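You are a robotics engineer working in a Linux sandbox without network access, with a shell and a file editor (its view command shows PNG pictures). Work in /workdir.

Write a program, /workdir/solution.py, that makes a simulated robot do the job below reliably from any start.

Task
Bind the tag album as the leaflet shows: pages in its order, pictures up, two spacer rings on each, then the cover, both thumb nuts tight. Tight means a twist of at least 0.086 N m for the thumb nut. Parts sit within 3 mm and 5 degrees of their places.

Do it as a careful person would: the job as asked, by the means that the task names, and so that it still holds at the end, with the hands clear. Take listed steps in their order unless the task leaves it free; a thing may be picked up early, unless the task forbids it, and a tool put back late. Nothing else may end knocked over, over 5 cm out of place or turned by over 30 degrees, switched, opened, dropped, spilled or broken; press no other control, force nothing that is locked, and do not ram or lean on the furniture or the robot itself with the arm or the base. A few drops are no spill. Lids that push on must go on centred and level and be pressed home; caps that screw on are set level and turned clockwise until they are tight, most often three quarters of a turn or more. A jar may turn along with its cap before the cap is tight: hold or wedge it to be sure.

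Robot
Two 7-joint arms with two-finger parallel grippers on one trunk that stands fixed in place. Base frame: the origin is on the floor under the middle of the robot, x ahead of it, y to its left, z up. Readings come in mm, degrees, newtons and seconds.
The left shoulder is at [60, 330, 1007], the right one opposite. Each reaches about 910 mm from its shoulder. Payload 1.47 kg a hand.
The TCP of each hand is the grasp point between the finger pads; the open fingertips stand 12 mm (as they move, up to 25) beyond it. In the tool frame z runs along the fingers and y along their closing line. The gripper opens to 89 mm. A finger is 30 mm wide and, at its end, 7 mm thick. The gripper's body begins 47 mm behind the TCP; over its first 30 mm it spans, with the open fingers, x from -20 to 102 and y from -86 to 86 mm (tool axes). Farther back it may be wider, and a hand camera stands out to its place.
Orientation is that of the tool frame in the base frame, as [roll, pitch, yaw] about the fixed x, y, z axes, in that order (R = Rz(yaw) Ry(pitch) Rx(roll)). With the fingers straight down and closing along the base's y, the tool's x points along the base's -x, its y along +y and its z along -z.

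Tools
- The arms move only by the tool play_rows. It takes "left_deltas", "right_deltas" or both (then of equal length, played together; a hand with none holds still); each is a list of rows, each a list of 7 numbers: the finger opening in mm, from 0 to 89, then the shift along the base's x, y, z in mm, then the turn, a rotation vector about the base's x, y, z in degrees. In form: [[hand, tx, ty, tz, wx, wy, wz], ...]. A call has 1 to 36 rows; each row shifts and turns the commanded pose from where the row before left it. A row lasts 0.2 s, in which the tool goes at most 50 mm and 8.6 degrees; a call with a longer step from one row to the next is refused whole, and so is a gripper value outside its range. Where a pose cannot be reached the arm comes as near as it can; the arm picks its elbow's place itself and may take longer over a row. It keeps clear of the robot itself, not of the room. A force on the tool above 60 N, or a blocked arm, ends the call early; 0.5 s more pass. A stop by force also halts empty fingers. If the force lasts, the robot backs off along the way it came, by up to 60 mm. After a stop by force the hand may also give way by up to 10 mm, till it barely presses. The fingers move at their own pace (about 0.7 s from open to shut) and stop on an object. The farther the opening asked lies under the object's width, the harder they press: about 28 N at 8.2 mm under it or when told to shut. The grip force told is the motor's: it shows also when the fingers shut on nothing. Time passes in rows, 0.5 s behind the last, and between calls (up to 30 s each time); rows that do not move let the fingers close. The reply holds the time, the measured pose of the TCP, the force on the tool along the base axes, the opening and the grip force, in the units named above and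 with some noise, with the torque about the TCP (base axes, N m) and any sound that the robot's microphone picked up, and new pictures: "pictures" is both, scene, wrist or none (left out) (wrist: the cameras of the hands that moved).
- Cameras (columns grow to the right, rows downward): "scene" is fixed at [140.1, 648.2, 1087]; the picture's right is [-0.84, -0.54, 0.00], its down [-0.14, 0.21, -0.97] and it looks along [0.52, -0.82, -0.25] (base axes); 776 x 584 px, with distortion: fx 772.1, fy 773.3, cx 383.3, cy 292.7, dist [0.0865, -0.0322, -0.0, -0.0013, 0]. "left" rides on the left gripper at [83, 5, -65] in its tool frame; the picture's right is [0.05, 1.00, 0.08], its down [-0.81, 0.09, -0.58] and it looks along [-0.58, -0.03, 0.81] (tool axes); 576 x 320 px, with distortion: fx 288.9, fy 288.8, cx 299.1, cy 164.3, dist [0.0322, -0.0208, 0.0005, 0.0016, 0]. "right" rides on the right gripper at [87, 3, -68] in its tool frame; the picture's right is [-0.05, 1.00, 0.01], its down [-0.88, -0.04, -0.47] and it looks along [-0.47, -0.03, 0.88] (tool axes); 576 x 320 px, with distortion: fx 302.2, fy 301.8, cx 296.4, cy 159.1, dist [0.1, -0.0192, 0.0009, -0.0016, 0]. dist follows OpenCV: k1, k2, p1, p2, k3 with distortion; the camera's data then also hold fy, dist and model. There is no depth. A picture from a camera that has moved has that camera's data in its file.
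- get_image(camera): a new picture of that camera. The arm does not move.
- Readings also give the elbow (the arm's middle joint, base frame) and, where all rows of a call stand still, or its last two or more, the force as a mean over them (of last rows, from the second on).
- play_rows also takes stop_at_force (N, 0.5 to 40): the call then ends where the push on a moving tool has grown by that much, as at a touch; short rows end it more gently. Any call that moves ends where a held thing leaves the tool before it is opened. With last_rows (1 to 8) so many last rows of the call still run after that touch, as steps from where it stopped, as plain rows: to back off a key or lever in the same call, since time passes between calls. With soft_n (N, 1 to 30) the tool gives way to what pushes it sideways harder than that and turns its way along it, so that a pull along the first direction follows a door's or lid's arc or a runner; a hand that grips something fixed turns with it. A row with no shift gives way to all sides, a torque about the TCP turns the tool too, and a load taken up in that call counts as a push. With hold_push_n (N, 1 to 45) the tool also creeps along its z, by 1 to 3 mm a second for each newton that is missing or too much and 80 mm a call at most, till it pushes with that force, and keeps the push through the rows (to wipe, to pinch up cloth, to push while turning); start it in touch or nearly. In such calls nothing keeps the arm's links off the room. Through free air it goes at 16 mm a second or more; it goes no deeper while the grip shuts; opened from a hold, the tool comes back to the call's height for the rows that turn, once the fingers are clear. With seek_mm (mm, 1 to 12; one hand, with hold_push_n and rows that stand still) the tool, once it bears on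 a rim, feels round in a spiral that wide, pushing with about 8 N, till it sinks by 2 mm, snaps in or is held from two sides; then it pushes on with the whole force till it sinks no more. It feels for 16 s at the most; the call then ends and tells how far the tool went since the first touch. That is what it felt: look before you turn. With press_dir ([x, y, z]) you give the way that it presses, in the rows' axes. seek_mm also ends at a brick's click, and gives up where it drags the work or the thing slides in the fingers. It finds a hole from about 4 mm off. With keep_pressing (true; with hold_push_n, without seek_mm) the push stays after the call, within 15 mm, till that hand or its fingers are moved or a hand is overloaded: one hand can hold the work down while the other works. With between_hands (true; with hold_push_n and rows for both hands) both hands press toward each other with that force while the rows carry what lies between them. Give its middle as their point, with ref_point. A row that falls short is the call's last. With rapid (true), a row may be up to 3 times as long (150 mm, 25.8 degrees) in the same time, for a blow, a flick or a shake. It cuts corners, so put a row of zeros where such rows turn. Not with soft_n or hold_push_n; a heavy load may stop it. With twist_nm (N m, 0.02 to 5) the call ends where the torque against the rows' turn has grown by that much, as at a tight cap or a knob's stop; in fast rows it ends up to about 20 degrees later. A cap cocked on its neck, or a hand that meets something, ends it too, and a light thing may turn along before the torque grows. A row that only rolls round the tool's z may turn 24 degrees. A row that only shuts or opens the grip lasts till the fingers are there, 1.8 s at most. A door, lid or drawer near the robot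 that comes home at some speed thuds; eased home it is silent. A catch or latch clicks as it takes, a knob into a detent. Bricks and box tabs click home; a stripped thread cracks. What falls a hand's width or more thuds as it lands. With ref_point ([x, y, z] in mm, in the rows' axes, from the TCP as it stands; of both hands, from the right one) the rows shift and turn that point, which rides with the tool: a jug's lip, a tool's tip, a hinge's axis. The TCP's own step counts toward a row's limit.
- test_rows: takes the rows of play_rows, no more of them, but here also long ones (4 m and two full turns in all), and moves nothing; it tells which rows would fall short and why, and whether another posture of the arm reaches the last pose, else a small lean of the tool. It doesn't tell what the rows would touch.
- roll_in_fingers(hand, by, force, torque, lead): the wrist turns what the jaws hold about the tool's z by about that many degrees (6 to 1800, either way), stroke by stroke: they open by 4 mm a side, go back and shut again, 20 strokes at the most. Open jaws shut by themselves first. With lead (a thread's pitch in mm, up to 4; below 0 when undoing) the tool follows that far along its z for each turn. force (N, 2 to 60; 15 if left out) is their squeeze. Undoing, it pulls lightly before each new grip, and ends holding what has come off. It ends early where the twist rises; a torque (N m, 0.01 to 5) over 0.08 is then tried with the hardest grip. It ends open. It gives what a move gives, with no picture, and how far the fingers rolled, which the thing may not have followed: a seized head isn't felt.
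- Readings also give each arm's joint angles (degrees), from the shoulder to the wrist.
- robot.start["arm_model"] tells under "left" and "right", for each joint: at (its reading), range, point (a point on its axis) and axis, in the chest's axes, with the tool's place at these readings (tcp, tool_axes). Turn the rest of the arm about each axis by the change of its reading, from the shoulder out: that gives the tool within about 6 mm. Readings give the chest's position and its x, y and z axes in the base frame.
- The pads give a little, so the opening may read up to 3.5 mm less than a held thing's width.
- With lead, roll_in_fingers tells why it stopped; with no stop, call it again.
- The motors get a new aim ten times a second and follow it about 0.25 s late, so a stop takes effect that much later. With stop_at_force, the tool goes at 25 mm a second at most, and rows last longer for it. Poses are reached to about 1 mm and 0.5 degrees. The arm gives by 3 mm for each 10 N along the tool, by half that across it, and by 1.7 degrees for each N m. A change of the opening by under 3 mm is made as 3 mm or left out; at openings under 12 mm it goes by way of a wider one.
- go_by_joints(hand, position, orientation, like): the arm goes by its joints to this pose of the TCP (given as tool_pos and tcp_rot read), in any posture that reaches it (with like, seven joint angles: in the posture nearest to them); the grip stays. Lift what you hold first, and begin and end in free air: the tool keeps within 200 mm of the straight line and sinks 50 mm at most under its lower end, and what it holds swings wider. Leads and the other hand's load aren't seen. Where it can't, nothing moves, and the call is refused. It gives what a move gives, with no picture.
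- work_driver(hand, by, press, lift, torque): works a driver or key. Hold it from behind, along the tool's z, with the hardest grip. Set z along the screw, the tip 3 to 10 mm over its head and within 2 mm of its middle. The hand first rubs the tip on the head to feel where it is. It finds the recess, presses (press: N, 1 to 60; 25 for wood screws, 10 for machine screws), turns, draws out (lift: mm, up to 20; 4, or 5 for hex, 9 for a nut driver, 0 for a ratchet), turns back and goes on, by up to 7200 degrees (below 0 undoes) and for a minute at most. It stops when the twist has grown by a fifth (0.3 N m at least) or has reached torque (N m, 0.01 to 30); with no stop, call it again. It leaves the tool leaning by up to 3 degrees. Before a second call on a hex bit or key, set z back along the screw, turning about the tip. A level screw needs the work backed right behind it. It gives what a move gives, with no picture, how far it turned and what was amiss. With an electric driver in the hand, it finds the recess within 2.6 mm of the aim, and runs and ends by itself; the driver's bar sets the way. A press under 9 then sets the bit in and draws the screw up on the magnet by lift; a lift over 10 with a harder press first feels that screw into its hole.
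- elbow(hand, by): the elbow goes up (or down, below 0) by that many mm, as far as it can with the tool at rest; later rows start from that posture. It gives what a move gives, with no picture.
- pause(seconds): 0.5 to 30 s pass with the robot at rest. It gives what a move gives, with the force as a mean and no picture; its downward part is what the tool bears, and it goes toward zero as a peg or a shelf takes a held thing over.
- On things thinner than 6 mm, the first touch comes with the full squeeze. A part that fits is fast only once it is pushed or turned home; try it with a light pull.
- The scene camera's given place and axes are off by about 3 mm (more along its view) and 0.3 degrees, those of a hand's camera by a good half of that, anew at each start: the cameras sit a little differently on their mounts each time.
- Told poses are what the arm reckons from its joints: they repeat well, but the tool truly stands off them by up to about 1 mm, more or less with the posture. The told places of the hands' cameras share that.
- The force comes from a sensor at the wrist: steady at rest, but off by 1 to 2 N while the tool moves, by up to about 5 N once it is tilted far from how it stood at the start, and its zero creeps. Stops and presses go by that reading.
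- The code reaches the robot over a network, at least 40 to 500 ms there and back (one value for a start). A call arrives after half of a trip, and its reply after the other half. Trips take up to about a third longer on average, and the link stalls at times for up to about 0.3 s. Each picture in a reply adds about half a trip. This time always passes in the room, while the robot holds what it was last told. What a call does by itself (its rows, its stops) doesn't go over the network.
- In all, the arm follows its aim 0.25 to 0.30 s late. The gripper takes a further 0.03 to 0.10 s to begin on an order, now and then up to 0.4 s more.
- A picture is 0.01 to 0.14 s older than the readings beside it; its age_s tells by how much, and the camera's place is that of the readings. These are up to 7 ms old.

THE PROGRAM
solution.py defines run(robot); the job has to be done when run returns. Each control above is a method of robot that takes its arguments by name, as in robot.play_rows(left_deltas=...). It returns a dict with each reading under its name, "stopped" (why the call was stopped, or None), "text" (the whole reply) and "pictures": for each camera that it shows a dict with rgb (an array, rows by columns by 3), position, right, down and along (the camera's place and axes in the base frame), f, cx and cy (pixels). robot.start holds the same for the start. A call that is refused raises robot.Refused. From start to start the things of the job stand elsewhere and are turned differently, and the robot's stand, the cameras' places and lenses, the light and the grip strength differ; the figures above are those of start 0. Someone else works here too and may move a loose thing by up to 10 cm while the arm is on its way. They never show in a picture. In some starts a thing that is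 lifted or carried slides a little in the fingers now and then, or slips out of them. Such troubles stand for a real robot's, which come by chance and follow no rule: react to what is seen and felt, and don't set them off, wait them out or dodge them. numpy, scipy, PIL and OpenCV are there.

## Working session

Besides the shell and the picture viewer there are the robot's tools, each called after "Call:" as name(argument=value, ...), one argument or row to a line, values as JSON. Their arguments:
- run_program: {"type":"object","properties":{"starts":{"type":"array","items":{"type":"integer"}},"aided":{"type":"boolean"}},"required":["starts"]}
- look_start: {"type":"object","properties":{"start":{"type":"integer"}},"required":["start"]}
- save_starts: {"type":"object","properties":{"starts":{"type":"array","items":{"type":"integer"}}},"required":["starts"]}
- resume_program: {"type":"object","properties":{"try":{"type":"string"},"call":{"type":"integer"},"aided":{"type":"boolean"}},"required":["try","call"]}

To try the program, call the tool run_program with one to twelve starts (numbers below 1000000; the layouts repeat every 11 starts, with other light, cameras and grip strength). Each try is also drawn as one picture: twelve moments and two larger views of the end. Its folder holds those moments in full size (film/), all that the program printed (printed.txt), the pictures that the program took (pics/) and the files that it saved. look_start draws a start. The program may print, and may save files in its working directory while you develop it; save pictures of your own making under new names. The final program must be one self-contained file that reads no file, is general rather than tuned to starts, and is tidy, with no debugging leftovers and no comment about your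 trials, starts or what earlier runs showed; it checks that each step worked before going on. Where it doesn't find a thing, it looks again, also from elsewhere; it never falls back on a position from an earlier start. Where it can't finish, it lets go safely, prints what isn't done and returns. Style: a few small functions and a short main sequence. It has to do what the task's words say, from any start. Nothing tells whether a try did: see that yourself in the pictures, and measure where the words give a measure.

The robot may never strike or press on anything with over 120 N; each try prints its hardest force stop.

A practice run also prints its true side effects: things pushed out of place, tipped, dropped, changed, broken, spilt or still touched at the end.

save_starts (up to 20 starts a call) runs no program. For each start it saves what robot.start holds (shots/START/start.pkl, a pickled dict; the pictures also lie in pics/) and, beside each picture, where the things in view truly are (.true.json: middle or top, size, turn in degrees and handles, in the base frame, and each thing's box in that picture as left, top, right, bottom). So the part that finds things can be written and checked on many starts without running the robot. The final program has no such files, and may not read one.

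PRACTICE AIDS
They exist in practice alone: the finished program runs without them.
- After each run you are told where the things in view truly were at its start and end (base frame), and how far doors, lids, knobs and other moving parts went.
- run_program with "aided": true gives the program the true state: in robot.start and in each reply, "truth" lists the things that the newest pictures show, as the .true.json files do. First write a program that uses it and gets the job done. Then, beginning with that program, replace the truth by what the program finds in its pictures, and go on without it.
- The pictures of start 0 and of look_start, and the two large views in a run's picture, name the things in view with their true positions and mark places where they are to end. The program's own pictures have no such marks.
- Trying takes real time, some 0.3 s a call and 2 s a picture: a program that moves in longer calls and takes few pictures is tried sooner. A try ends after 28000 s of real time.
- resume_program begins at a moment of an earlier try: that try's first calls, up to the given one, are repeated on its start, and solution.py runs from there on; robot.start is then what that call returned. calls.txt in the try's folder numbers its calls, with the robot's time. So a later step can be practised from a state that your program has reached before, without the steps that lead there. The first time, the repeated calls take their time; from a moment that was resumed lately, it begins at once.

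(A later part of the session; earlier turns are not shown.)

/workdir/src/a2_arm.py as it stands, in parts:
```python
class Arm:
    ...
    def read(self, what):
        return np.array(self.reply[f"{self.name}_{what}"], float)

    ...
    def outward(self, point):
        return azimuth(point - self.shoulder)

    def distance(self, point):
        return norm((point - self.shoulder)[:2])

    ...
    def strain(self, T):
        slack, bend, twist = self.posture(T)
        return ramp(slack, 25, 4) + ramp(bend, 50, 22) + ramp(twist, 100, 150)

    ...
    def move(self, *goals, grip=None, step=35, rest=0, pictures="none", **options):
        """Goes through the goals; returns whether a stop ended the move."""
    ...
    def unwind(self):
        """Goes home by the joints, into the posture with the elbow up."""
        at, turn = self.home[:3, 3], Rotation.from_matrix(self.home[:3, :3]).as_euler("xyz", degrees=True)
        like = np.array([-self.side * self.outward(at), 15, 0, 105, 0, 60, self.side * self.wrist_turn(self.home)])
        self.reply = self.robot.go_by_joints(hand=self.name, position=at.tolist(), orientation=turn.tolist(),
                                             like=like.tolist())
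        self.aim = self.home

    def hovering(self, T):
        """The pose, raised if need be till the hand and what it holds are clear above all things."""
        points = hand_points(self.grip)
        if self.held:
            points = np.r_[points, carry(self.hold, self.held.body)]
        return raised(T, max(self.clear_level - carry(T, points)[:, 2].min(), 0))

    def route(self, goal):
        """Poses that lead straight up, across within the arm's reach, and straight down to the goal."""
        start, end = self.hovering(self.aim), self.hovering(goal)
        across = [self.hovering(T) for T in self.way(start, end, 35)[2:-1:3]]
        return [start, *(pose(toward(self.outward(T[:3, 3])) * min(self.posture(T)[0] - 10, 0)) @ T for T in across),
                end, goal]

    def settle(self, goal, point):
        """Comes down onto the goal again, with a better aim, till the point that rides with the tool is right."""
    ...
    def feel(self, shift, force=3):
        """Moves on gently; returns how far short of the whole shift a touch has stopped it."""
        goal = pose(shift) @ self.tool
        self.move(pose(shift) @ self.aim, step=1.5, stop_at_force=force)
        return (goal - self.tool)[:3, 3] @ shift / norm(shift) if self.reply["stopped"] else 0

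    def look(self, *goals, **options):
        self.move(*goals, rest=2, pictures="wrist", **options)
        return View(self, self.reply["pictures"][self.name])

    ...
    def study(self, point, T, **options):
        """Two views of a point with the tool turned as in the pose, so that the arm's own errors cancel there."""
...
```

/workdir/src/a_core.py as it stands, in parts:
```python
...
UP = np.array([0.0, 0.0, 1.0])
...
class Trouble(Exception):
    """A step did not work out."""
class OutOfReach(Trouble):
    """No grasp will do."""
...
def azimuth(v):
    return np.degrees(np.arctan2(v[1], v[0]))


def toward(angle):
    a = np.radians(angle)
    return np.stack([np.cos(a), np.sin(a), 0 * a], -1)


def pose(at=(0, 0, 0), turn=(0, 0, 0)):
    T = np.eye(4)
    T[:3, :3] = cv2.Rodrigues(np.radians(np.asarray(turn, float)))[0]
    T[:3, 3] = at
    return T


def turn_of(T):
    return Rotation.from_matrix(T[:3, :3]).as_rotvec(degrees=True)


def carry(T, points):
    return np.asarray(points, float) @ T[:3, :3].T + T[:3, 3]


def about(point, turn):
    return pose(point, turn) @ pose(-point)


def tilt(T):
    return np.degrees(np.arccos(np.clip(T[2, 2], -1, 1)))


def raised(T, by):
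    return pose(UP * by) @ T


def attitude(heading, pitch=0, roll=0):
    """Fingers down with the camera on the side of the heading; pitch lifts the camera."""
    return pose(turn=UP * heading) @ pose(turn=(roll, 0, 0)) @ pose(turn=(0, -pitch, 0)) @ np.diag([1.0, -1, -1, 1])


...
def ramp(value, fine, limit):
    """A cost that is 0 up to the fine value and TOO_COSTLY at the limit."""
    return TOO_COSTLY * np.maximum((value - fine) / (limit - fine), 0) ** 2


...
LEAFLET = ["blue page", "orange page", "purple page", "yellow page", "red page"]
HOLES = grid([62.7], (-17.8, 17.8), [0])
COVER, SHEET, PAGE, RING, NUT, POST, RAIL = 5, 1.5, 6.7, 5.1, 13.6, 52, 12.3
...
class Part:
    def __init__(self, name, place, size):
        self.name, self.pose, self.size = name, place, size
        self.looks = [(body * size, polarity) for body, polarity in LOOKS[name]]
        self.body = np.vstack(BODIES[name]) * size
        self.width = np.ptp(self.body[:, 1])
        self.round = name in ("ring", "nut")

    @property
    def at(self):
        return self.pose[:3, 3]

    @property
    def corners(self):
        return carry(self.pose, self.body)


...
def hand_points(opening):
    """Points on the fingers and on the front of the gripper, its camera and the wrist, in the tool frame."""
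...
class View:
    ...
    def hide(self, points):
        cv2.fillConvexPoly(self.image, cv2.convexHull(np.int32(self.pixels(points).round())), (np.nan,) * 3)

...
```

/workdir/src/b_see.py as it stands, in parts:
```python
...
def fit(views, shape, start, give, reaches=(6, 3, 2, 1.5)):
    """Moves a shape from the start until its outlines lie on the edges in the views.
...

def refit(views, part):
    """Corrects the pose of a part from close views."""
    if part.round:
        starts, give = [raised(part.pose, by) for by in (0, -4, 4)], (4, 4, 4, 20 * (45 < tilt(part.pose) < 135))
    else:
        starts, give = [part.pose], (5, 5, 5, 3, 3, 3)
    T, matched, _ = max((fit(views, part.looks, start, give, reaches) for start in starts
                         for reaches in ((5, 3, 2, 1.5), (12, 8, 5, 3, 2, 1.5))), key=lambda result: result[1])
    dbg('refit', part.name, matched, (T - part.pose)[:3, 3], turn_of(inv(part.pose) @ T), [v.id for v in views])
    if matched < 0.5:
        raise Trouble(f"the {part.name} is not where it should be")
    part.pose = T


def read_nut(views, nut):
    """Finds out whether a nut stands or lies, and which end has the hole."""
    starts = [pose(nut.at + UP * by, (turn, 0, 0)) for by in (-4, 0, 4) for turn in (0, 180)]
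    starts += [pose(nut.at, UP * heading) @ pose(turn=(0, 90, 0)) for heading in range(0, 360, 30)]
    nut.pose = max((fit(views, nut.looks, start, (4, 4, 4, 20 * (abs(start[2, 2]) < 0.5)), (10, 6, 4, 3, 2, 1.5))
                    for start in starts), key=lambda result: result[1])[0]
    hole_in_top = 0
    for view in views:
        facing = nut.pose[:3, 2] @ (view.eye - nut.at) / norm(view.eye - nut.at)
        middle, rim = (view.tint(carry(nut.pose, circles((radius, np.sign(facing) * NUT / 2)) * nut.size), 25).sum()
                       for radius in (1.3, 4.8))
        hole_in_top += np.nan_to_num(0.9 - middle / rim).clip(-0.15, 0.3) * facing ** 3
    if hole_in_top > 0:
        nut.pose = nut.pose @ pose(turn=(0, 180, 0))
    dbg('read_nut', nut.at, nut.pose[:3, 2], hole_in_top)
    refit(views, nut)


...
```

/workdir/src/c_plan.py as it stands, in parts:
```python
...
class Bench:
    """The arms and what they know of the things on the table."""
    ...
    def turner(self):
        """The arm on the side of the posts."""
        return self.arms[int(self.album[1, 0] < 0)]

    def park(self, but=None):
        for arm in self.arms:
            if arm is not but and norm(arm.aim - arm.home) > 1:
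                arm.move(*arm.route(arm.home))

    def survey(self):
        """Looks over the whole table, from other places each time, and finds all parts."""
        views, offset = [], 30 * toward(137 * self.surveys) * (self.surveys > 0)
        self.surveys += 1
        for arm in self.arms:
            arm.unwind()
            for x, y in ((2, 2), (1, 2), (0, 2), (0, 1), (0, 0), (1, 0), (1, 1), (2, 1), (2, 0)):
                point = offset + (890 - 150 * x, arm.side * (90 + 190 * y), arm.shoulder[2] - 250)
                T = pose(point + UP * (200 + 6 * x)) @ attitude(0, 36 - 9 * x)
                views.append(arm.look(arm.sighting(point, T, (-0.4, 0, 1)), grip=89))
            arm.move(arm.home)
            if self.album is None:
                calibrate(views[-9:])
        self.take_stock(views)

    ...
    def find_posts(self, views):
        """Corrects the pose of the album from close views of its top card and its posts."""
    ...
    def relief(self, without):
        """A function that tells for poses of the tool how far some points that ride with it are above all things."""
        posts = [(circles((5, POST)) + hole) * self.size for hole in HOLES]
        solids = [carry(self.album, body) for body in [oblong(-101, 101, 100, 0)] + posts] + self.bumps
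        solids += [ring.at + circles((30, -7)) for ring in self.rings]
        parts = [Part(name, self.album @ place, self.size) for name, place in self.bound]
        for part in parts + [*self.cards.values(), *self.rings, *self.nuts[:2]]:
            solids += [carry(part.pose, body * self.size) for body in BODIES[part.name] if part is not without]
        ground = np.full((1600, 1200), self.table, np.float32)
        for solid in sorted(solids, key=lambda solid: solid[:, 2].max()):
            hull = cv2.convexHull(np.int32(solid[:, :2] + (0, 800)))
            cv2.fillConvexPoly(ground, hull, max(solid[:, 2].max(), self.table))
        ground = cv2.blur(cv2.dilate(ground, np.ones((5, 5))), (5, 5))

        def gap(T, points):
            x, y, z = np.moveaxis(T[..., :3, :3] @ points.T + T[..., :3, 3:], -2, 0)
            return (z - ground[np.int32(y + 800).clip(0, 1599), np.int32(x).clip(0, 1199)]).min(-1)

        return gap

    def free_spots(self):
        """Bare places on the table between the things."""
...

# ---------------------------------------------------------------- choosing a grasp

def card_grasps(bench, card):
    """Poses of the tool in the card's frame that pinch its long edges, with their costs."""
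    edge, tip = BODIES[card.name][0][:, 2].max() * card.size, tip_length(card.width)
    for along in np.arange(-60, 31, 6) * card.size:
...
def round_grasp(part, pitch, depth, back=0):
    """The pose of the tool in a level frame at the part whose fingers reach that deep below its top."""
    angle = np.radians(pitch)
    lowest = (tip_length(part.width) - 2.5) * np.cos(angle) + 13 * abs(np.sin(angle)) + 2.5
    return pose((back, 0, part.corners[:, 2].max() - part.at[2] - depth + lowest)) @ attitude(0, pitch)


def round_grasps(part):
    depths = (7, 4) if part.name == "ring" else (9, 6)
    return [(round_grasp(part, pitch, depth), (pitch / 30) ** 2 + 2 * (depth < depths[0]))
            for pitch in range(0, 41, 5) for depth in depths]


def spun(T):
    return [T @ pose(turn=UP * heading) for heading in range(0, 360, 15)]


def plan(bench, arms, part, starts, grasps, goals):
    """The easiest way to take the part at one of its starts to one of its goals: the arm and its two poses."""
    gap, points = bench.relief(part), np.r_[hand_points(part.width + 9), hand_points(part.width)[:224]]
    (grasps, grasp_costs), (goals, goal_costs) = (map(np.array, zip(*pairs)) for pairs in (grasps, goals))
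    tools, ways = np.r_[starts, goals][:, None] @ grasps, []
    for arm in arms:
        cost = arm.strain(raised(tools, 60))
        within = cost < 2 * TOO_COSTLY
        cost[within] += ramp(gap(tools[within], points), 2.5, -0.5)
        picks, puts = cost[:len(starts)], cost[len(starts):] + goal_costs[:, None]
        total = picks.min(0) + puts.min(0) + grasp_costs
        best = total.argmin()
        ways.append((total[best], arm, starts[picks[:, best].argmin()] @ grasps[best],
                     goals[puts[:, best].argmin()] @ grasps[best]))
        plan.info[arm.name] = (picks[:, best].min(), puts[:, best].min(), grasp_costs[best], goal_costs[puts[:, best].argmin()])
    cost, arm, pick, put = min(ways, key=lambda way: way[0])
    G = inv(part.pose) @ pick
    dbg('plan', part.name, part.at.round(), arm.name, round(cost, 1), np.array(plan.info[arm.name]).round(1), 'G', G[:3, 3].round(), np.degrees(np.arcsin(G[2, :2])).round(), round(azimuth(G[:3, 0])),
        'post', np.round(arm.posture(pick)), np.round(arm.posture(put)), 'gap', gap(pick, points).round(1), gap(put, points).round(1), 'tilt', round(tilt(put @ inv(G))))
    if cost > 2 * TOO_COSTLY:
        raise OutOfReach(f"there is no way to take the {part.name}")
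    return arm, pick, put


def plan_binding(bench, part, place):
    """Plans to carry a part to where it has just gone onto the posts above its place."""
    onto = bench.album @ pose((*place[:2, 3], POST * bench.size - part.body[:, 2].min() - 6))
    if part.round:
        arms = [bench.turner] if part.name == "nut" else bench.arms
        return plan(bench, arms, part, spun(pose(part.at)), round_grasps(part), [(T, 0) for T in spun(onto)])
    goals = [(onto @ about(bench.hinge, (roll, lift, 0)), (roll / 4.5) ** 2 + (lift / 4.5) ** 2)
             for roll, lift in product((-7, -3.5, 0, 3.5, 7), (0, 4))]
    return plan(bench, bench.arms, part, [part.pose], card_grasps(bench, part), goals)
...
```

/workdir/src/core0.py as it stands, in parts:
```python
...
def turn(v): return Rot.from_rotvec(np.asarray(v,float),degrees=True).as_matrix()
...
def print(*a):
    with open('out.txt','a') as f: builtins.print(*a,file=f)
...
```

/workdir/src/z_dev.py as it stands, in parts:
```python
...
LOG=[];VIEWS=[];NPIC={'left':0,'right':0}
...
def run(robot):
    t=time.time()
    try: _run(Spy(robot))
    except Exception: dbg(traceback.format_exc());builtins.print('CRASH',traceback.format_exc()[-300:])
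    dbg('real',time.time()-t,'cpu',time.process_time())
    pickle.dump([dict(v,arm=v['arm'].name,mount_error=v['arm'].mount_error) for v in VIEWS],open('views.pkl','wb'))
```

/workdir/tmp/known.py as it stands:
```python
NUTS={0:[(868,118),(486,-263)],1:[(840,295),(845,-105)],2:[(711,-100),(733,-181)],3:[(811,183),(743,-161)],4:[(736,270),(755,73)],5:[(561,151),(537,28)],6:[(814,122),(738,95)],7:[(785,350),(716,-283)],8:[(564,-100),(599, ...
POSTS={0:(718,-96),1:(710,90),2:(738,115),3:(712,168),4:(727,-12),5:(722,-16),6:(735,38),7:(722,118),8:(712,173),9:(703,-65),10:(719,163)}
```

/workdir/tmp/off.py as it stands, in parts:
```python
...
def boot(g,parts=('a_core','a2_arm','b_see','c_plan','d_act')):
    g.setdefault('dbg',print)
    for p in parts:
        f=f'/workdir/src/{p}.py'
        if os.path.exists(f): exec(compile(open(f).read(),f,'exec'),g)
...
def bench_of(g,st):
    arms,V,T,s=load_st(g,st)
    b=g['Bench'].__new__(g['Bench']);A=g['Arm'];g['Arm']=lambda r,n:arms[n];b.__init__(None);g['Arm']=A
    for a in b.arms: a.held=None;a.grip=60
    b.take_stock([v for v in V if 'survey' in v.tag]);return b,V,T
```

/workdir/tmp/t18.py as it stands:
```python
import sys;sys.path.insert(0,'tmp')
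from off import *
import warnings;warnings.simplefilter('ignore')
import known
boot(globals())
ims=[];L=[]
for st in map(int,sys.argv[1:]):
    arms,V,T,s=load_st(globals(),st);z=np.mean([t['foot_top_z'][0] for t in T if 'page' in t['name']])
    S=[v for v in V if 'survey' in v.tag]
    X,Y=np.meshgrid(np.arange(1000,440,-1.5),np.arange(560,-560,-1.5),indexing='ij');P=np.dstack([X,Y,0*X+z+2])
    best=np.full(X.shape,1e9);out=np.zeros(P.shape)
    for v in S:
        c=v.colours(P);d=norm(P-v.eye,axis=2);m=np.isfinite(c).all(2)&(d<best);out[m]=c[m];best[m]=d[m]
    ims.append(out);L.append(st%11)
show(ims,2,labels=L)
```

```bash
cd /workdir && python tmp/t18.py 17 18 19 20 21 && cat > tmp/t23.py <<'E'
import sys;sys.path.insert(0,'tmp')
from off import *
import warnings;warnings.simplefilter('ignore')
boot(globals())
for st,ns in ((11,['front cover']),(13,['purple page','yellow page']),(14,['purple page']),(16,['orange page','yellow page']),(19,['front cover']),(21,['front cover'])):
    dbg=lambda *a:0
    b,V,T=bench_of(globals(),st);print('L',st%11,b.table);dbg=lambda *a:print(*a[1:])
    rel=b.relief
    for n in ns:
        c=b.cards[n];print(c.pose[:3,2]*57.3,azimuth(c.pose[:3,0]))
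        b.relief=lambda w:(lambda T,p:T[...,0,0]*0+9)
        try:
            a,pick,put=plan_binding(b,c,pose());P=hand_points(c.width+9);g=rel(c);G=np.array([g(pick,p[None]) for p in P]);print('   gap',G.min(),P[G.argmin()])
        except OutOfReach: pass
E
python tmp/t23.py
```

```text
L 0 742.5682450305504
[ 0.05  0.11 57.3 ] 89.70493811465025
front cover [ 807. -459.  751.] right 13.7 [11.2  0.   2.5  0. ] G [11.  2. 20.] [-20.   7.] -3 post [ 4. 76. 88.] [33. 84. 55.] gap 9.0 9.0 tilt 0
   gap -0.3056900085458665 [ 13.   -39.89  20.08]
L 2 733.2729529070876
[-0.44  0.1  57.3 ] -72.35174411133985
purple page [775. 359. 746.] left 13.8 [6.5 6.6 0.7 3.2] G [16.  0. 18.] [-5.  0.] 180 post [ 11.  79. 104.] [20. 76. 69.] gap 9.0 9.0 tilt 8
   gap 8.1831013074044 [ 13.   -37.33  21.33]
[-0.22  0.06 57.3 ] -52.31024807461974
yellow page [866. 390. 746.] left 146.4 [74.5 70.3  1.7  3.2] G [-3.  0. 20.] [25. -0.] 0 post [-32.  76.  66.] [-23.  97. 117.] gap 9.0 9.0 tilt 8
L 3 744.4224251832657
[ 0.54 -0.09 57.3 ] -77.25379057925153
purple page [ 706. -220.  757.] right 12.6 [0.  9.2 3.4 2.4] G [-30.   2.  16.] [35.  7.] 5 post [ 25.  90. 104.] [10. 67. 97.] gap 9.0 9.0 tilt 7
   gap -9.345456986569957 [-15.5  -43.63  -5.55]
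L 5 741.8915340023692
[ 0.2   0.63 57.3 ] -98.37051120377298
orange page [817. 201. 755.] left 98.5 [75.4 20.5  2.6  3.2] G [ 9. -2. 17.] [30.  7.] -176 post [-32.  88. 104.] [ 1. 75. 71.] gap 9.0 9.0 tilt 8
[-0.16  0.23 57.3 ] -80.74013005645172
yellow page [716. 187. 754.] left 21.0 [ 7.9 11.1  2.   3.2] G [13.  0. 19.] [-20.   0.] 0 post [10. 92. 60.] [ 12.  66. 111.] gap 9.0 9.0 tilt 8
L 8 745.1992245691239
[-0.75 -0.12 57.29] -88.48635018387083
front cover [ 792. -161.  756.] right 130.3 [60.9 67.2  2.2  2.4] G [-1. -2. 20.] [25. -7.] -3 post [-25.  91. 112.] [-23.  84.  71.] gap 9.0 9.0 tilt 7
L 10 734.3911366921221
[-0.4   0.05 57.3 ] 115.69779319079548
front cover [ 836. -137.  747.] left 46.0 [38.5  0.   7.4  0. ] G [45.  2. 22.] [40. -7.] 174 post [-22.  49.  53.] [ 98.  56. 106.] gap 9.0 9.0 tilt 0
```

View /workdir/tmp/m.png

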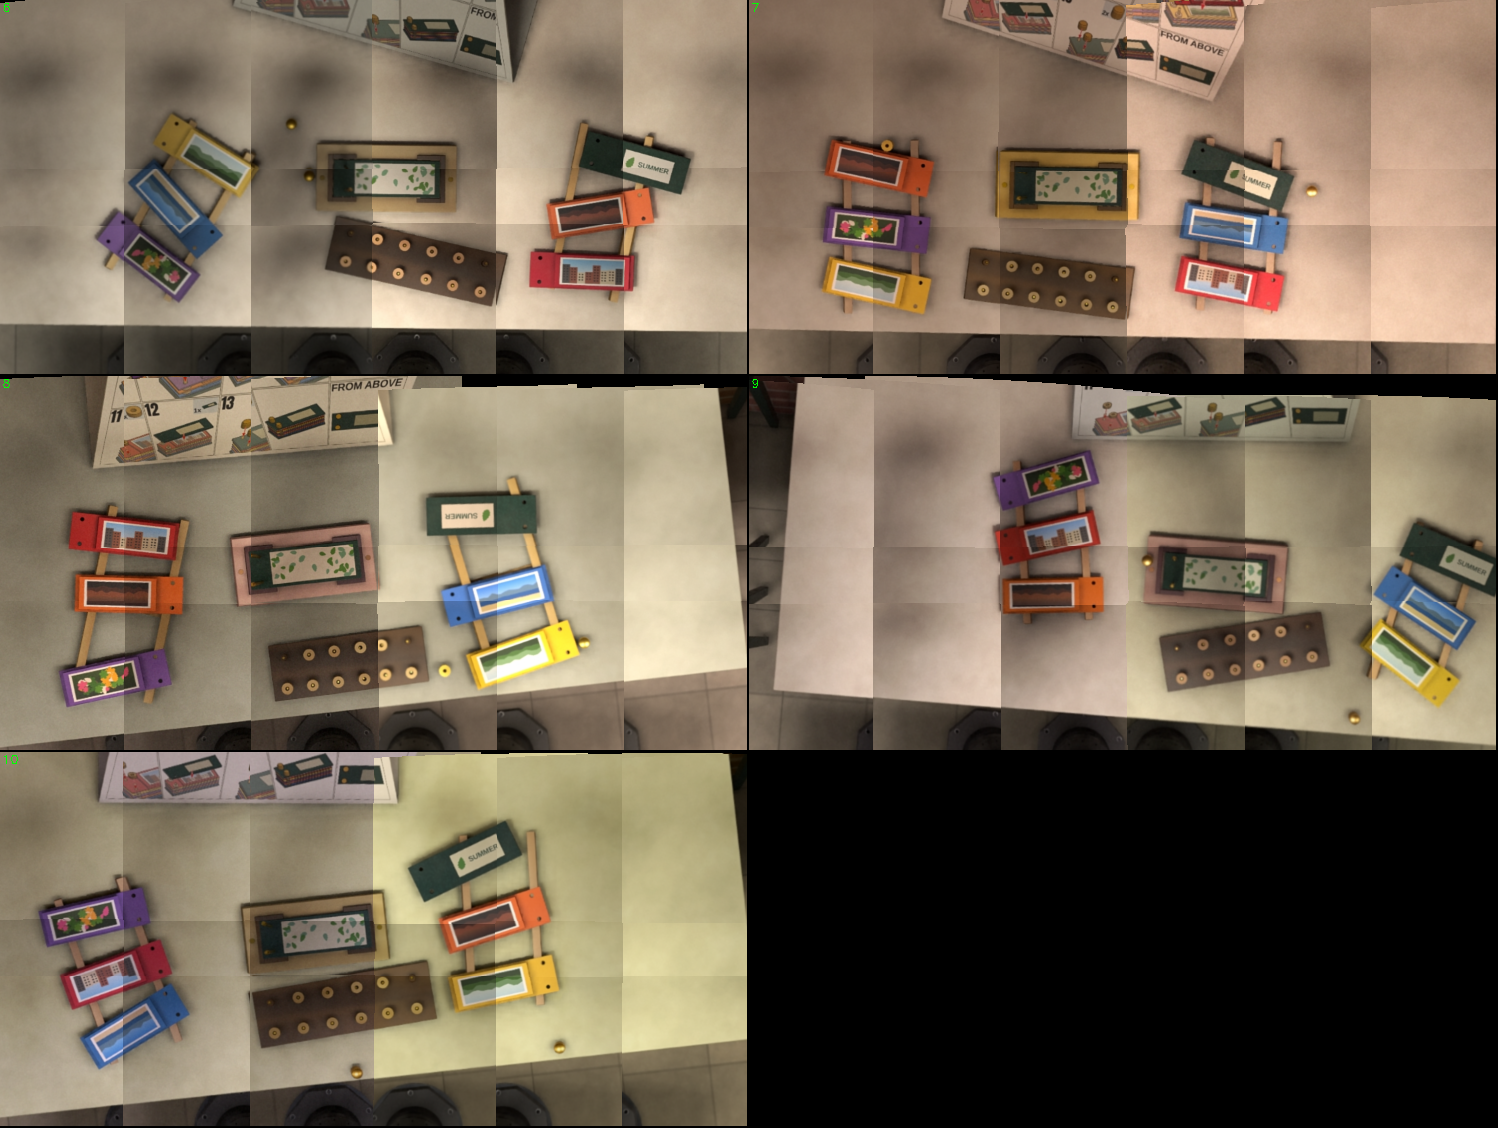

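```bash
cd /workdir && python - <<'E'
p='src/b_see.py';s=open(p).read()
a=s.index('def refit');b=s.index('def read_nut')
s=s[:a]+'''def refit(views, part, give=4):
    """Corrects the pose of a part, which may be off by about give, from close views."""
    if part.round:
        starts, turns = [raised(part.pose, by * give) for by in (0, -1, 1)], [20 * (45 < tilt(part.pose) < 135)]
    else:
        starts, turns = [part.pose @ pose((by, 0, 0)) for by in (0, -7, 7)], [3, 3, 3]
    fits = [fit(views, part.looks, start, [give] * 3 + turns, reaches)
            for start in starts for reaches in ((5, 3, 2, 1.5), (14, 9, 5, 3, 2, 1.5))]
    best = max(matched for _, matched, _ in fits)
    T = next(T for T, matched, _ in fits if matched > best - 0.03)
    dbg('refit', part.name, round(best, 2), (T - part.pose)[:3, 3], turn_of(inv(part.pose) @ T), [v.id for v in views], T[:3, 3]); FITS.append((part.name, part.size, T, best, [v.id for v in views]))
    if best < 0.45:
        raise Trouble(f"the {part.name} is not where it should be")
    part.pose = T


'''+s[b:]
open(p,'w').write(s)
p='src/a2_arm.py';s=open(p).read()
s=s.replace("ramp(slack, 25, 4) + ramp(bend, 50, 22) + ramp(twist, 100, 150)","ramp(slack, 22, 2) + ramp(bend, 50, 22) + ramp(twist, 112, 155)")
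open(p,'w').write(s)
p='src/c_plan.py';s=open(p).read()
s=s.replace('''    for arm in arms:
        cost = arm.strain(raised(tools, 60))''','''    lifted = tools.copy()
    lifted[..., 2, 3] = arms[0].clear_level + 25
    for arm in arms:
        cost = arm.strain(lifted)''')
s=s.replace('''def round_grasps(part):''','''def round_grasps(part, pitches=range(0, 46, 5)):''').replace("for pitch in range(0, 41, 5) for depth in depths]","for pitch in pitches for depth in depths]")
a=s.index('def plan_binding')
s=s[:a]+'''def plan_stroke(bench, place):
    """The pitch and the headings of a clockwise stroke on the nut at that place."""
    arm, strokes = bench.turner, []
    middle = azimuth(bench.album[:3, 0]) - 97 * arm.side
    for pitch in range(20, 41, 5):
        headings = middle + np.arange(50, -51, -5)
        tools = [pose((bench.album @ place)[:3, 3] + UP * 50) @ attitude(heading, pitch) for heading in headings]
        strokes.append((pitch, headings[arm.strain(np.array(tools)) < 2]))
    pitch, headings = max(strokes, key=lambda stroke: min(len(stroke[1]), 14))
    if len(headings) < 5:
        raise OutOfReach("the posts are too far off to turn a nut")
    return pitch, headings


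def plan_binding(bench, part, place):
    """Plans to carry a part to where it has just gone onto the posts above its place."""
    onto = bench.album @ pose((*place[:2, 3], POST * bench.size - part.body[:, 2].min() - ENTRY))
    if part.name == "ring":
        return plan(bench, bench.arms, part, spun(part.at), round_grasps(part), [(T, 0) for T in spun(onto[:3, 3])])
    if part.name == "nut":
        pitch, headings = plan_stroke(bench, place)
        goal = pose(onto[:3, 3], UP * headings[0])
        return plan(bench, [bench.turner], part, spun(part.at), round_grasps(part, [pitch]), [(goal, 0)])
    goals = [(onto @ about(bench.hinge, (roll, lift, 0)), (roll / 4.5) ** 2 + (lift / 4.5) ** 2)
             for roll, lift in product((-7, -3.5, 0, 3.5, 7), (0, 4))]
    return plan(bench, bench.arms, part, [part.pose], card_grasps(bench, part), goals)


def plan_nut_move(bench, nut):
    """Plans to carry a nut to a bare spot, tipping it over by a face unless its hole is down."""
    starts, grasps, tipped = spun(nut.at), round_grasps(nut), pose(UP * 7 * nut.size)
    if tilt(nut.pose) > 45 and not nut.awkward:
        if tilt(nut.pose) < 135:
            starts = [pose(nut.at, UP * azimuth(nut.pose[:3, 2]))]
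        grasps = [(round_grasp(nut, -12, np.ptp(nut.corners[:, 2]) - 2, 10), 0)]
        tipped = pose(UP * 10 * nut.size, (0, -68, 0))
    goals = [(T @ tipped, ramp(bench.turner.distance(spot), 600, 800))
             for spot in bench.free_spots() for T in spun(spot)]
    return plan(bench, bench.arms, nut, starts, grasps, goals)
plan.info = {}
'''
s=s.replace('''def spun(T):
    return [T @ pose(turn=UP * heading) for heading in range(0, 360, 15)]''','''def spun(at):
    return [pose(at, UP * heading) for heading in range(0, 360, 15)]''')
s=s.replace("def plan_nut_move(bench, nut):","def plan_nut_move(bench, nut, tip):").replace("if tilt(nut.pose) > 45 and not nut.awkward:","if tip:").replace("tipping it over by a face unless its hole is down.","and if so asked to tip its hole a quarter turn down.")
s=s.replace('''# ---------------------------------------------------------------- choosing a grasp
''','''# ---------------------------------------------------------------- choosing a grasp

ENTRY = 6

''')
open(p,'w').write(s)
p='src/z_dev.py';s=open(p).read()
s=s.replace("LOG=[];","FITS=[];LOG=[];").replace("    pickle.dump([dict(v,","    pickle.dump(FITS,open('fits.pkl','wb'))\n    pickle.dump([dict(v,")
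open(p,'w').write(s)
p='tmp/off.py';s=open(p).read()
s=s.replace("g.setdefault('dbg',print)","g.setdefault('dbg',print);g['FITS']=[]")
open(p,'w').write(s)
E
cat > src/d_act.py <<'E'


# ---------------------------------------------------------------- handling

def examine(arm, part, T, **options):
    """Corrects the pose of a part from close by, with the tool turned as in the pose."""
    refit(arm.study(carry(part.pose, part.looks[0][0].mean(0)), T, **options), part)


def see_held(arm, views):
    """Checks that the hand still has its part, and finds how it sits in the fingers."""
    part = arm.held
    if not -7 < arm.width - part.width < 3:
        raise Trouble(f"the {part.name} is not in the hand")
    part.pose = views[-1].tool @ arm.hold
    refit(views[-1:], part, give=0.7 if part.round else 2)
    arm.hold = inv(views[-1].tool) @ part.pose
    for view in views:
        view.hide(carry(view.tool @ arm.hold, part.body * 1.03))


def take(bench, arm, part, grasp):
    bench.park(but=arm)
    relative = inv(part.pose) @ grasp
    examine(arm, part, grasp, grip=part.width + 9)
    above = raised(part.pose @ relative, 17)
    arm.move(*arm.route(above), rest=1)
    arm.settle(above, above[:3, 3])
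    short = arm.feel(-17 * UP)
    if short > 2.5:
        bench.bumps.append(carry(arm.tool, hand_points(arm.grip)[[0, 13, 112, 125]]))
        raise Trouble(f"something is in the way beside the {part.name}")
    if short:
        arm.move(raised(arm.aim, 1))
    arm.move(grip=part.width - 10, rest=2)
    arm.held, arm.hold, arm.taken_at = part, inv(arm.tool) @ part.pose, arm.aim
    arm.move(raised(arm.aim, 15), step=5)


def release(arm):
    arm.move(grip=arm.width + 9, rest=2)
    arm.held = None
    arm.move(arm.hovering(arm.aim), step=15)


def set_down(arm, put):
    above = raised(put, 12)
    arm.move(*arm.route(above))
    if arm.feel(-16 * UP):
        arm.move(raised(arm.aim, 1))
    arm.held.pose = arm.tool @ arm.hold
    release(arm)


def thread(bench, arm, onto):
    """Brings the held part onto the posts, to that pose in the album's frame."""
    part = arm.held
    hole = np.zeros(3) if part.round else bench.hinge
    for _ in range(4):
        views = arm.study(carry(bench.album, np.array([52, 0, 35]) * bench.size), bench.album @ onto @ inv(arm.hold))
        see_held(arm, views)
        bench.find_posts(views)
        above = bench.album @ raised(onto, ENTRY + 6)
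        arm.move(*arm.route(above @ inv(arm.hold)), rest=1)
        arm.settle(above @ inv(arm.hold), carry(above, hole))
        short, hold = arm.feel(-(ENTRY + 7) * bench.album[:3, 2]), arm.hold
        if not part.round:
            see_held(arm, [arm.look()])
            short += norm(carry(arm.hold, hole) - carry(hold, hole))
        dbg('THREAD', part.name, short)
        if short < (5 if part.name == "nut" else 2.5):
            return
    raise Trouble(f"the {part.name} does not go onto its post")


def lower_home(bench, arm, place):
    """Takes the held part down the posts as far as the fingers have room, and lets it go."""
    part = arm.held
    part.pose = arm.tool @ arm.hold
    room = bench.relief(part)(arm.tool, np.r_[hand_points(part.width), hand_points(part.width + 9)])
    way = min(room, carry(inv(bench.album @ place), part.corners)[:, 2].min()) - 2
    dbg('lower', room, way, (inv(bench.album @ place) @ part.pose)[:3, 3])
    if way > 1 and arm.feel(-way * bench.album[:3, 2]):
        arm.move(raised(arm.aim, 1.5))
    release(arm)


def hold_album(bench, arm):
    """Presses a hand on the cover's far part, leaning away from the posts, so that the album cannot turn."""
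    spot, away = carry(bench.top[0].pose, np.array([-35, 0, COVER]) * bench.size), azimuth(-bench.album[:3, 0])
    leans = [pose(turn=30 * toward(away + 90 + arm.side * by)) @ attitude(away - 25 * arm.side) for by in (20, 40, 60)]
    presses = [touching(spot + 8 * UP, T, 0) for T in leans]
    arm.move(*arm.route(min(presses, key=arm.strain)), grip=0)
    if not arm.feel(-16 * UP):
        raise Trouble("the cover is not under the hand")
    arm.move(rest=5, hold_push_n=8, press_dir=[0, 0, -1], keep_pressing=True)


def touching(spot, T, opening):
    """The pose of the tool, turned as given, in which its fingertips rest on the spot."""
    points = carry(T, hand_points(opening))
    return pose(spot - points[points[:, 2] < points[:, 2].min() + 0.1].mean(0)) @ T


def tighten(bench, arm, place):
    """Turns the nut that the hand has set on its post clockwise, stroke by stroke, till it is tight."""
    pitch, headings = plan_stroke(bench, place)
    nut, at = arm.held, arm.aim[:3, 3].copy()
    lowest = (bench.album @ place)[2, 3] + round_grasp(nut, pitch, 10)[2, 3]
    hold_album(bench, next(other for other in bench.arms if other is not arm))
    arm.held = None
    for stroke in range(int(9 * 360 / np.ptp(headings))):
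        if arm.move(*(pose(at) @ attitude(heading, pitch) for heading in headings[1:]), twist_nm=0.15):
            break
        arm.move(grip=nut.width + 7)
        at[2] = max(at[2] - np.ptp(headings) / 360, lowest)
        arm.move(*(pose(at) @ attitude(heading, pitch) for heading in headings[-2::-1]))
        arm.move(grip=nut.width - 10, rest=2)
        if arm.width < nut.width - 4:
            raise Trouble("the nut has left its post")
    else:
        raise Trouble("the nut does not get tight")
    dbg('TIGHT', stroke, np.ptp(headings), pitch)
    release(arm)
    bench.park(but=arm)


def draw_nearer(bench, card, by=30):
    """Draws a card toward the robot under the fingertips, after any card that lies in its way."""
    arm = min(bench.arms, key=lambda arm: arm.distance(card.at))
    heading = arm.outward(card.at)
    for other in bench.loose_cards:
        ahead, aside, _ = carry(inv(pose(card.at, UP * heading)), other.at)
        if -card.width - by - 25 < ahead < 0 and abs(aside) < 100 and other is not card:
            draw_nearer(bench, other, by)
    bench.park(but=arm)
    top = UP * card.body[:, 2].max()
    leans = [attitude(heading, pitch) for pitch in range(0, 56, 5)]
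    lean = min(leans, key=lambda T: arm.strain(touching(card.at + 80 * UP, T, 45)))
    examine(arm, card, touching(card.at, lean, 45), grip=45)
    arm.move(*arm.route(touching(card.at + top + 8 * UP, lean, 45)))
    if not arm.feel(-20 * UP):
        raise Trouble(f"the {card.name} is not under the hand")
    pull = pose(-by * toward(heading))
    arm.move(pull @ arm.aim, step=3, hold_push_n=5, press_dir=[0, 0, -1])
    card.pose = pull @ card.pose
    examine(arm, card, arm.aim)


def ready_nut(bench, nut, place):
    """Sees to it that a nut stands on its hole, off the cards, where the hand that turns it can take it."""
    for _ in range(7):
        arm = min(bench.arms, key=lambda arm: arm.distance(nut.at))
        bench.park(but=arm)
        T = pose(nut.at) @ attitude(arm.outward(nut.at), np.interp(arm.distance(nut.at), (600, 850), (10, 35)))
        read_nut(arm.study(nut.at, T, grip=60), nut)
        upright = tilt(nut.pose) < 45
        if upright and nut.at[2] < bench.table + 12 and attempt(plan_binding, bench, nut, place):
            return
        arm, pick, put = attempt(plan_nut_move, bench, nut, not upright) or plan_nut_move(bench, nut, False)
        take(bench, arm, nut, pick)
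        set_down(arm, put)
    raise Trouble("a nut does not stay upright")


def attempt(planner, *arguments):
    try:
        return planner(*arguments)
    except OutOfReach:
        return None


# ---------------------------------------------------------------- the job

def steps(size):
    """The parts in the leaflet's order, each with its place in the album."""
    for number, card in enumerate(LEAFLET + ["front cover"]):
        level = COVER + number * PAGE
        yield card, pose(UP * level * size)
        name, above = ("ring", SHEET) if card in LEAFLET else ("nut", COVER + NUT / 2)
        for hole in HOLES:
            yield name, pose((hole + UP * (level + above)) * size)


def choose(bench, name, place):
    """A loose part of that name, made ready to be taken, and the plan for it."""
    parts = [part for part in bench.loose_cards + bench.rings + bench.nuts if part.name == name]
    if not parts:
        raise Trouble(f"no {name} is in sight")
    part = parts[0]
    if name == "nut":
        ready_nut(bench, part, place)
    for _ in range(0 if part.round else 5):
        way = attempt(plan_binding, bench, part, place)
        if way:
            return part, way
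        draw_nearer(bench, part)
    return part, plan_binding(bench, part, place)


def bind(bench, name, place):
    part, (arm, pick, put) = choose(bench, name, place)
    onto = inv(bench.album) @ put @ inv(pick) @ part.pose
    take(bench, arm, part, pick)
    thread(bench, arm, onto)
    (tighten if name == "nut" else lower_home)(bench, arm, place)
    part.pose = bench.album @ place
    examine(arm, part, put)
    off = inv(bench.album @ place) @ part.pose
    dbg('BOUND', name, off[:3, 3], turn_of(off))
    if not part.round:
        bench.skew = turn_of(off)[2]
    bench.rings, bench.nuts = ([other for other in parts if other is not part] for parts in (bench.rings, bench.nuts))
    bench.bound.append((name, place))


def run(robot):
    bench = Bench(robot)
    bench.survey()
    job = list(steps(bench.size))
    for nut in bench.nuts[:2]:
        ready_nut(bench, nut, job[-1][1])
    for name, place in job:
        bind(bench, name, place)
    bench.park()
E
python - <<'E'
p='/workdir/src/c_plan.py';s=open(p).read()
s=s.replace('''    @property
    def hinge(self):''','''    @property
    def loose_cards(self):
        return [card for card in self.cards.values() if card.name not in dict(self.bound)]

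    @property
    def hinge(self):''')
s=s.replace("parts + [*self.cards.values(), *self.rings, *self.nuts[:2]]:","parts + self.loose_cards + self.rings + self.nuts[:2]:")
s=s.replace('''        for arm in self.arms:
            arm.unwind()
            for x, y''','''        for arm in self.arms:
            arm.unwind()
        for arm in self.arms:
            for x, y''')
open(p,'w').write(s)
E
cat > build.sh <<'E'
cd /workdir && cat src/a_core.py src/a2_arm.py src/b_see.py src/c_plan.py src/d_act.py src/z_dev.py > solution.py && python -m py_compile solution.py && wc -l solution.py
E
sh build.sh; grep survey runs/012_start11/out.txt | head -9 | cut -c1-60
```

```text
1062 solution.py
  3 l survey/look t 8.5 p [545.5, 473.4, 965.8] F [0.0, -0.2
  4 l survey/look t 10.7 p [664.6, 473.2, 957.0] F [0.0, -0.
  5 l survey/look t 12.8 p [785.6, 473.2, 942.8] F [-0.5, -0
  6 l survey/look t 15.4 p [785.0, 282.9, 942.3] F [-0.3, -0
  7 l survey/look t 18.0 p [785.1, 93.1, 942.4] F [-0.5, -0.
  8 l survey/look t 20.1 p [664.4, 92.8, 956.8] F [-0.2, -0.
  9 l survey/look t 22.7 p [664.1, 283.1, 956.8] F [-0.2, -0
  10 l survey/look t 24.9 p [545.5, 283.3, 965.4] F [0.0, 0.
  11 l survey/look t 27.4 p [544.9, 92.1, 965.8] F [-0.2, -0
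```

```bash
cd /workdir && sed -i 's/UP \* (200 + 6 \* x)/UP * (186 + 11 * x)/' src/c_plan.py && sh build.sh
```

```text
1062 solution.py
```

Call:
run_program(
  starts=[6,1],
  aided=true,
)

```text
start 6: the program ran to its end; ended at 707 s after 364 calls; force stops 0; side effects: album spacer is still touched; picture: runs/013_start6/film.png
truly, at the start (base frame, mm): blue page middle [687.0, 297.0, 760.0], turned 42.0 degrees; spacer ring middle [614.0, -126.0, 762.0], turned 67.0 degrees; spacer ring middle [623.0, -87.0, 762.0], turned -95.0 degrees; orange page middle [680.0, -339.0, 760.0], turned 99.0 degrees; spacer ring middle [632.0, -47.0, 762.0], turned -99.0 degrees; spacer ring middle [641.0, -6.0, 762.0], turned 76.0 degrees; purple page middle [614.0, 337.0, 760.0], turned -128.0 degrees; spacer ring middle [563.0, -158.0, 762.0], turned -97.0 degrees; spacer ring middle [573.0, -117.0, 762.0], turned 93.0 degrees; yellow page middle [767.0, 252.0, 760.0], turned -122.0 degrees; spacer ring middle [582.0, -78.0, 762.0], turned 68.0 degrees; spacer ring middle [591.0, -37.0, 762.0], turned -120.0 degrees; red page middle [593.0, -311.0, 760.0], turned -92.0 degrees; spacer ring middle [600.0, 3.0, 762.0], turned 59.0 degrees; spacer ring middle [608.0, 43.0, 762.0], turned 82.0 degrees; front cover middle [756.0, -391.0, 759.0], turned -105.0 degrees
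truly, at the end (base frame, mm): blue page middle [734.0, -19.0, 765.0], turned -91.0 degrees; orange page middle [733.0, -19.0, 771.0], turned -90.0 degrees; purple page middle [733.0, -19.0, 778.0], turned -90.0 degrees; spacer ring middle [718.0, 43.0, 811.0], turned 63.0 degrees; yellow page middle [733.0, -19.0, 785.0], turned -91.0 degrees; spacer ring middle [751.0, 43.0, 793.0], turned 67.0 degrees; red page middle [733.0, -19.0, 792.0], turned -91.0 degrees; front cover middle [756.0, -391.0, 759.0], turned -105.0 degrees; thumb nut middle [814.0, 124.0, 752.0], turned -70.0 degrees; thumb nut middle [737.0, 97.0, 752.0], turned -163.0 degrees; back cover middle [733.0, -19.0, 782.0], turned -91.0 degrees; peg board middle [607.0, -62.0, 754.0], turned -103.0 degrees; page rest middle [683.0, 290.0, 750.0], turned -120.0 degrees; leaflet middle [1032.0, -26.0, 881.0], turned -106.0 degrees; page rest middle [681.0, -339.0, 750.0], turned -102.0 degrees
CRASH me, place)
    ~~~~^^^^^^^^^^^^^^^^^^^^
  File "solution.py", line 1000, in bind
    thread(bench, arm, onto)
    ~~~~~~^^^^^^^^^^^^^^^^^^
  File "solution.py", line 868, in thread
    raise Trouble(f"the {part.name} does not go onto its post")
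<run_path>.Trouble: the ring does not go onto its post

start 1: the program ran to its end; ended at 350 s after 148 calls; force stops 0; side effects: album spacer is still touched; picture: runs/013_start1/film.png
truly, at the start (base frame, mm): blue page middle [576.0, 296.0, 753.0], turned 97.0 degrees; spacer ring middle [636.0, -55.0, 756.0], turned 117.0 degrees; spacer ring middle [629.0, -16.0, 756.0], turned -49.0 degrees; orange page middle [576.0, -280.0, 753.0], turned -84.0 degrees; spacer ring middle [621.0, 23.0, 756.0], turned -89.0 degrees; spacer ring middle [614.0, 61.0, 756.0], turned -88.0 degrees; purple page middle [674.0, 313.0, 753.0], turned 90.0 degrees; spacer ring middle [601.0, -104.0, 756.0], turned 119.0 degrees; spacer ring middle [594.0, -63.0, 756.0], turned 92.0 degrees; yellow page middle [755.0, 315.0, 753.0], turned 88.0 degrees; spacer ring middle [585.0, -25.0, 756.0], turned 125.0 degrees; spacer ring middle [577.0, 13.0, 756.0], turned 111.0 degrees; red page middle [668.0, -309.0, 753.0], turned -76.0 degrees; spacer ring middle [570.0, 53.0, 756.0], turned 92.0 degrees; spacer ring middle [563.0, 91.0, 756.0], turned -74.0 degrees; front cover middle [757.0, -290.0, 752.0], turned -84.0 degrees
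truly, at the end (base frame, mm): blue page middle [720.0, 29.0, 762.0], turned -88.0 degrees; spacer ring middle [664.0, 148.0, 834.0], turned 112.0 degrees; orange page middle [719.0, 29.0, 769.0], turned -89.0 degrees; spacer ring middle [737.0, 96.0, 770.0], turned -88.0 degrees; purple page middle [674.0, 313.0, 753.0], turned 90.0 degrees; spacer ring middle [601.0, -104.0, 756.0], turned 119.0 degrees; spacer ring middle [594.0, -63.0, 756.0], turned 92.0 degrees; yellow page middle [755.0, 315.0, 753.0], turned 88.0 degrees; spacer ring middle [584.0, -25.0, 756.0], turned 125.0 degrees; spacer ring middle [577.0, 14.0, 756.0], turned 111.0 degrees; red page middle [668.0, -309.0, 753.0], turned -76.0 degrees; spacer ring middle [570.0, 54.0, 756.0], turned 92.0 degrees; spacer ring middle [563.0, 91.0, 756.0], turned -74.0 degrees; front cover middle [757.0, -290.0, 752.0], turned -84.0 degrees; thumb nut middle [550.0, 159.0, 745.0], turned 45.0 degrees; thumb nut middle [840.0, 295.0, 745.0], turned -161.0 degrees
CRASH line 811, in see_held
    refit(views[-1:], part, give=0.7 if part.round else 2)
    ~~~~~^^^^^^^^^^^^^^^^^^^^^^^^^^^^^^^^^^^^^^^^^^^^^^^^^
  File "solution.py", line 552, in refit
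    raise Trouble(f"the {part.name} is not where it should be")
<run_path>.Trouble: the ring is not where it should be
```

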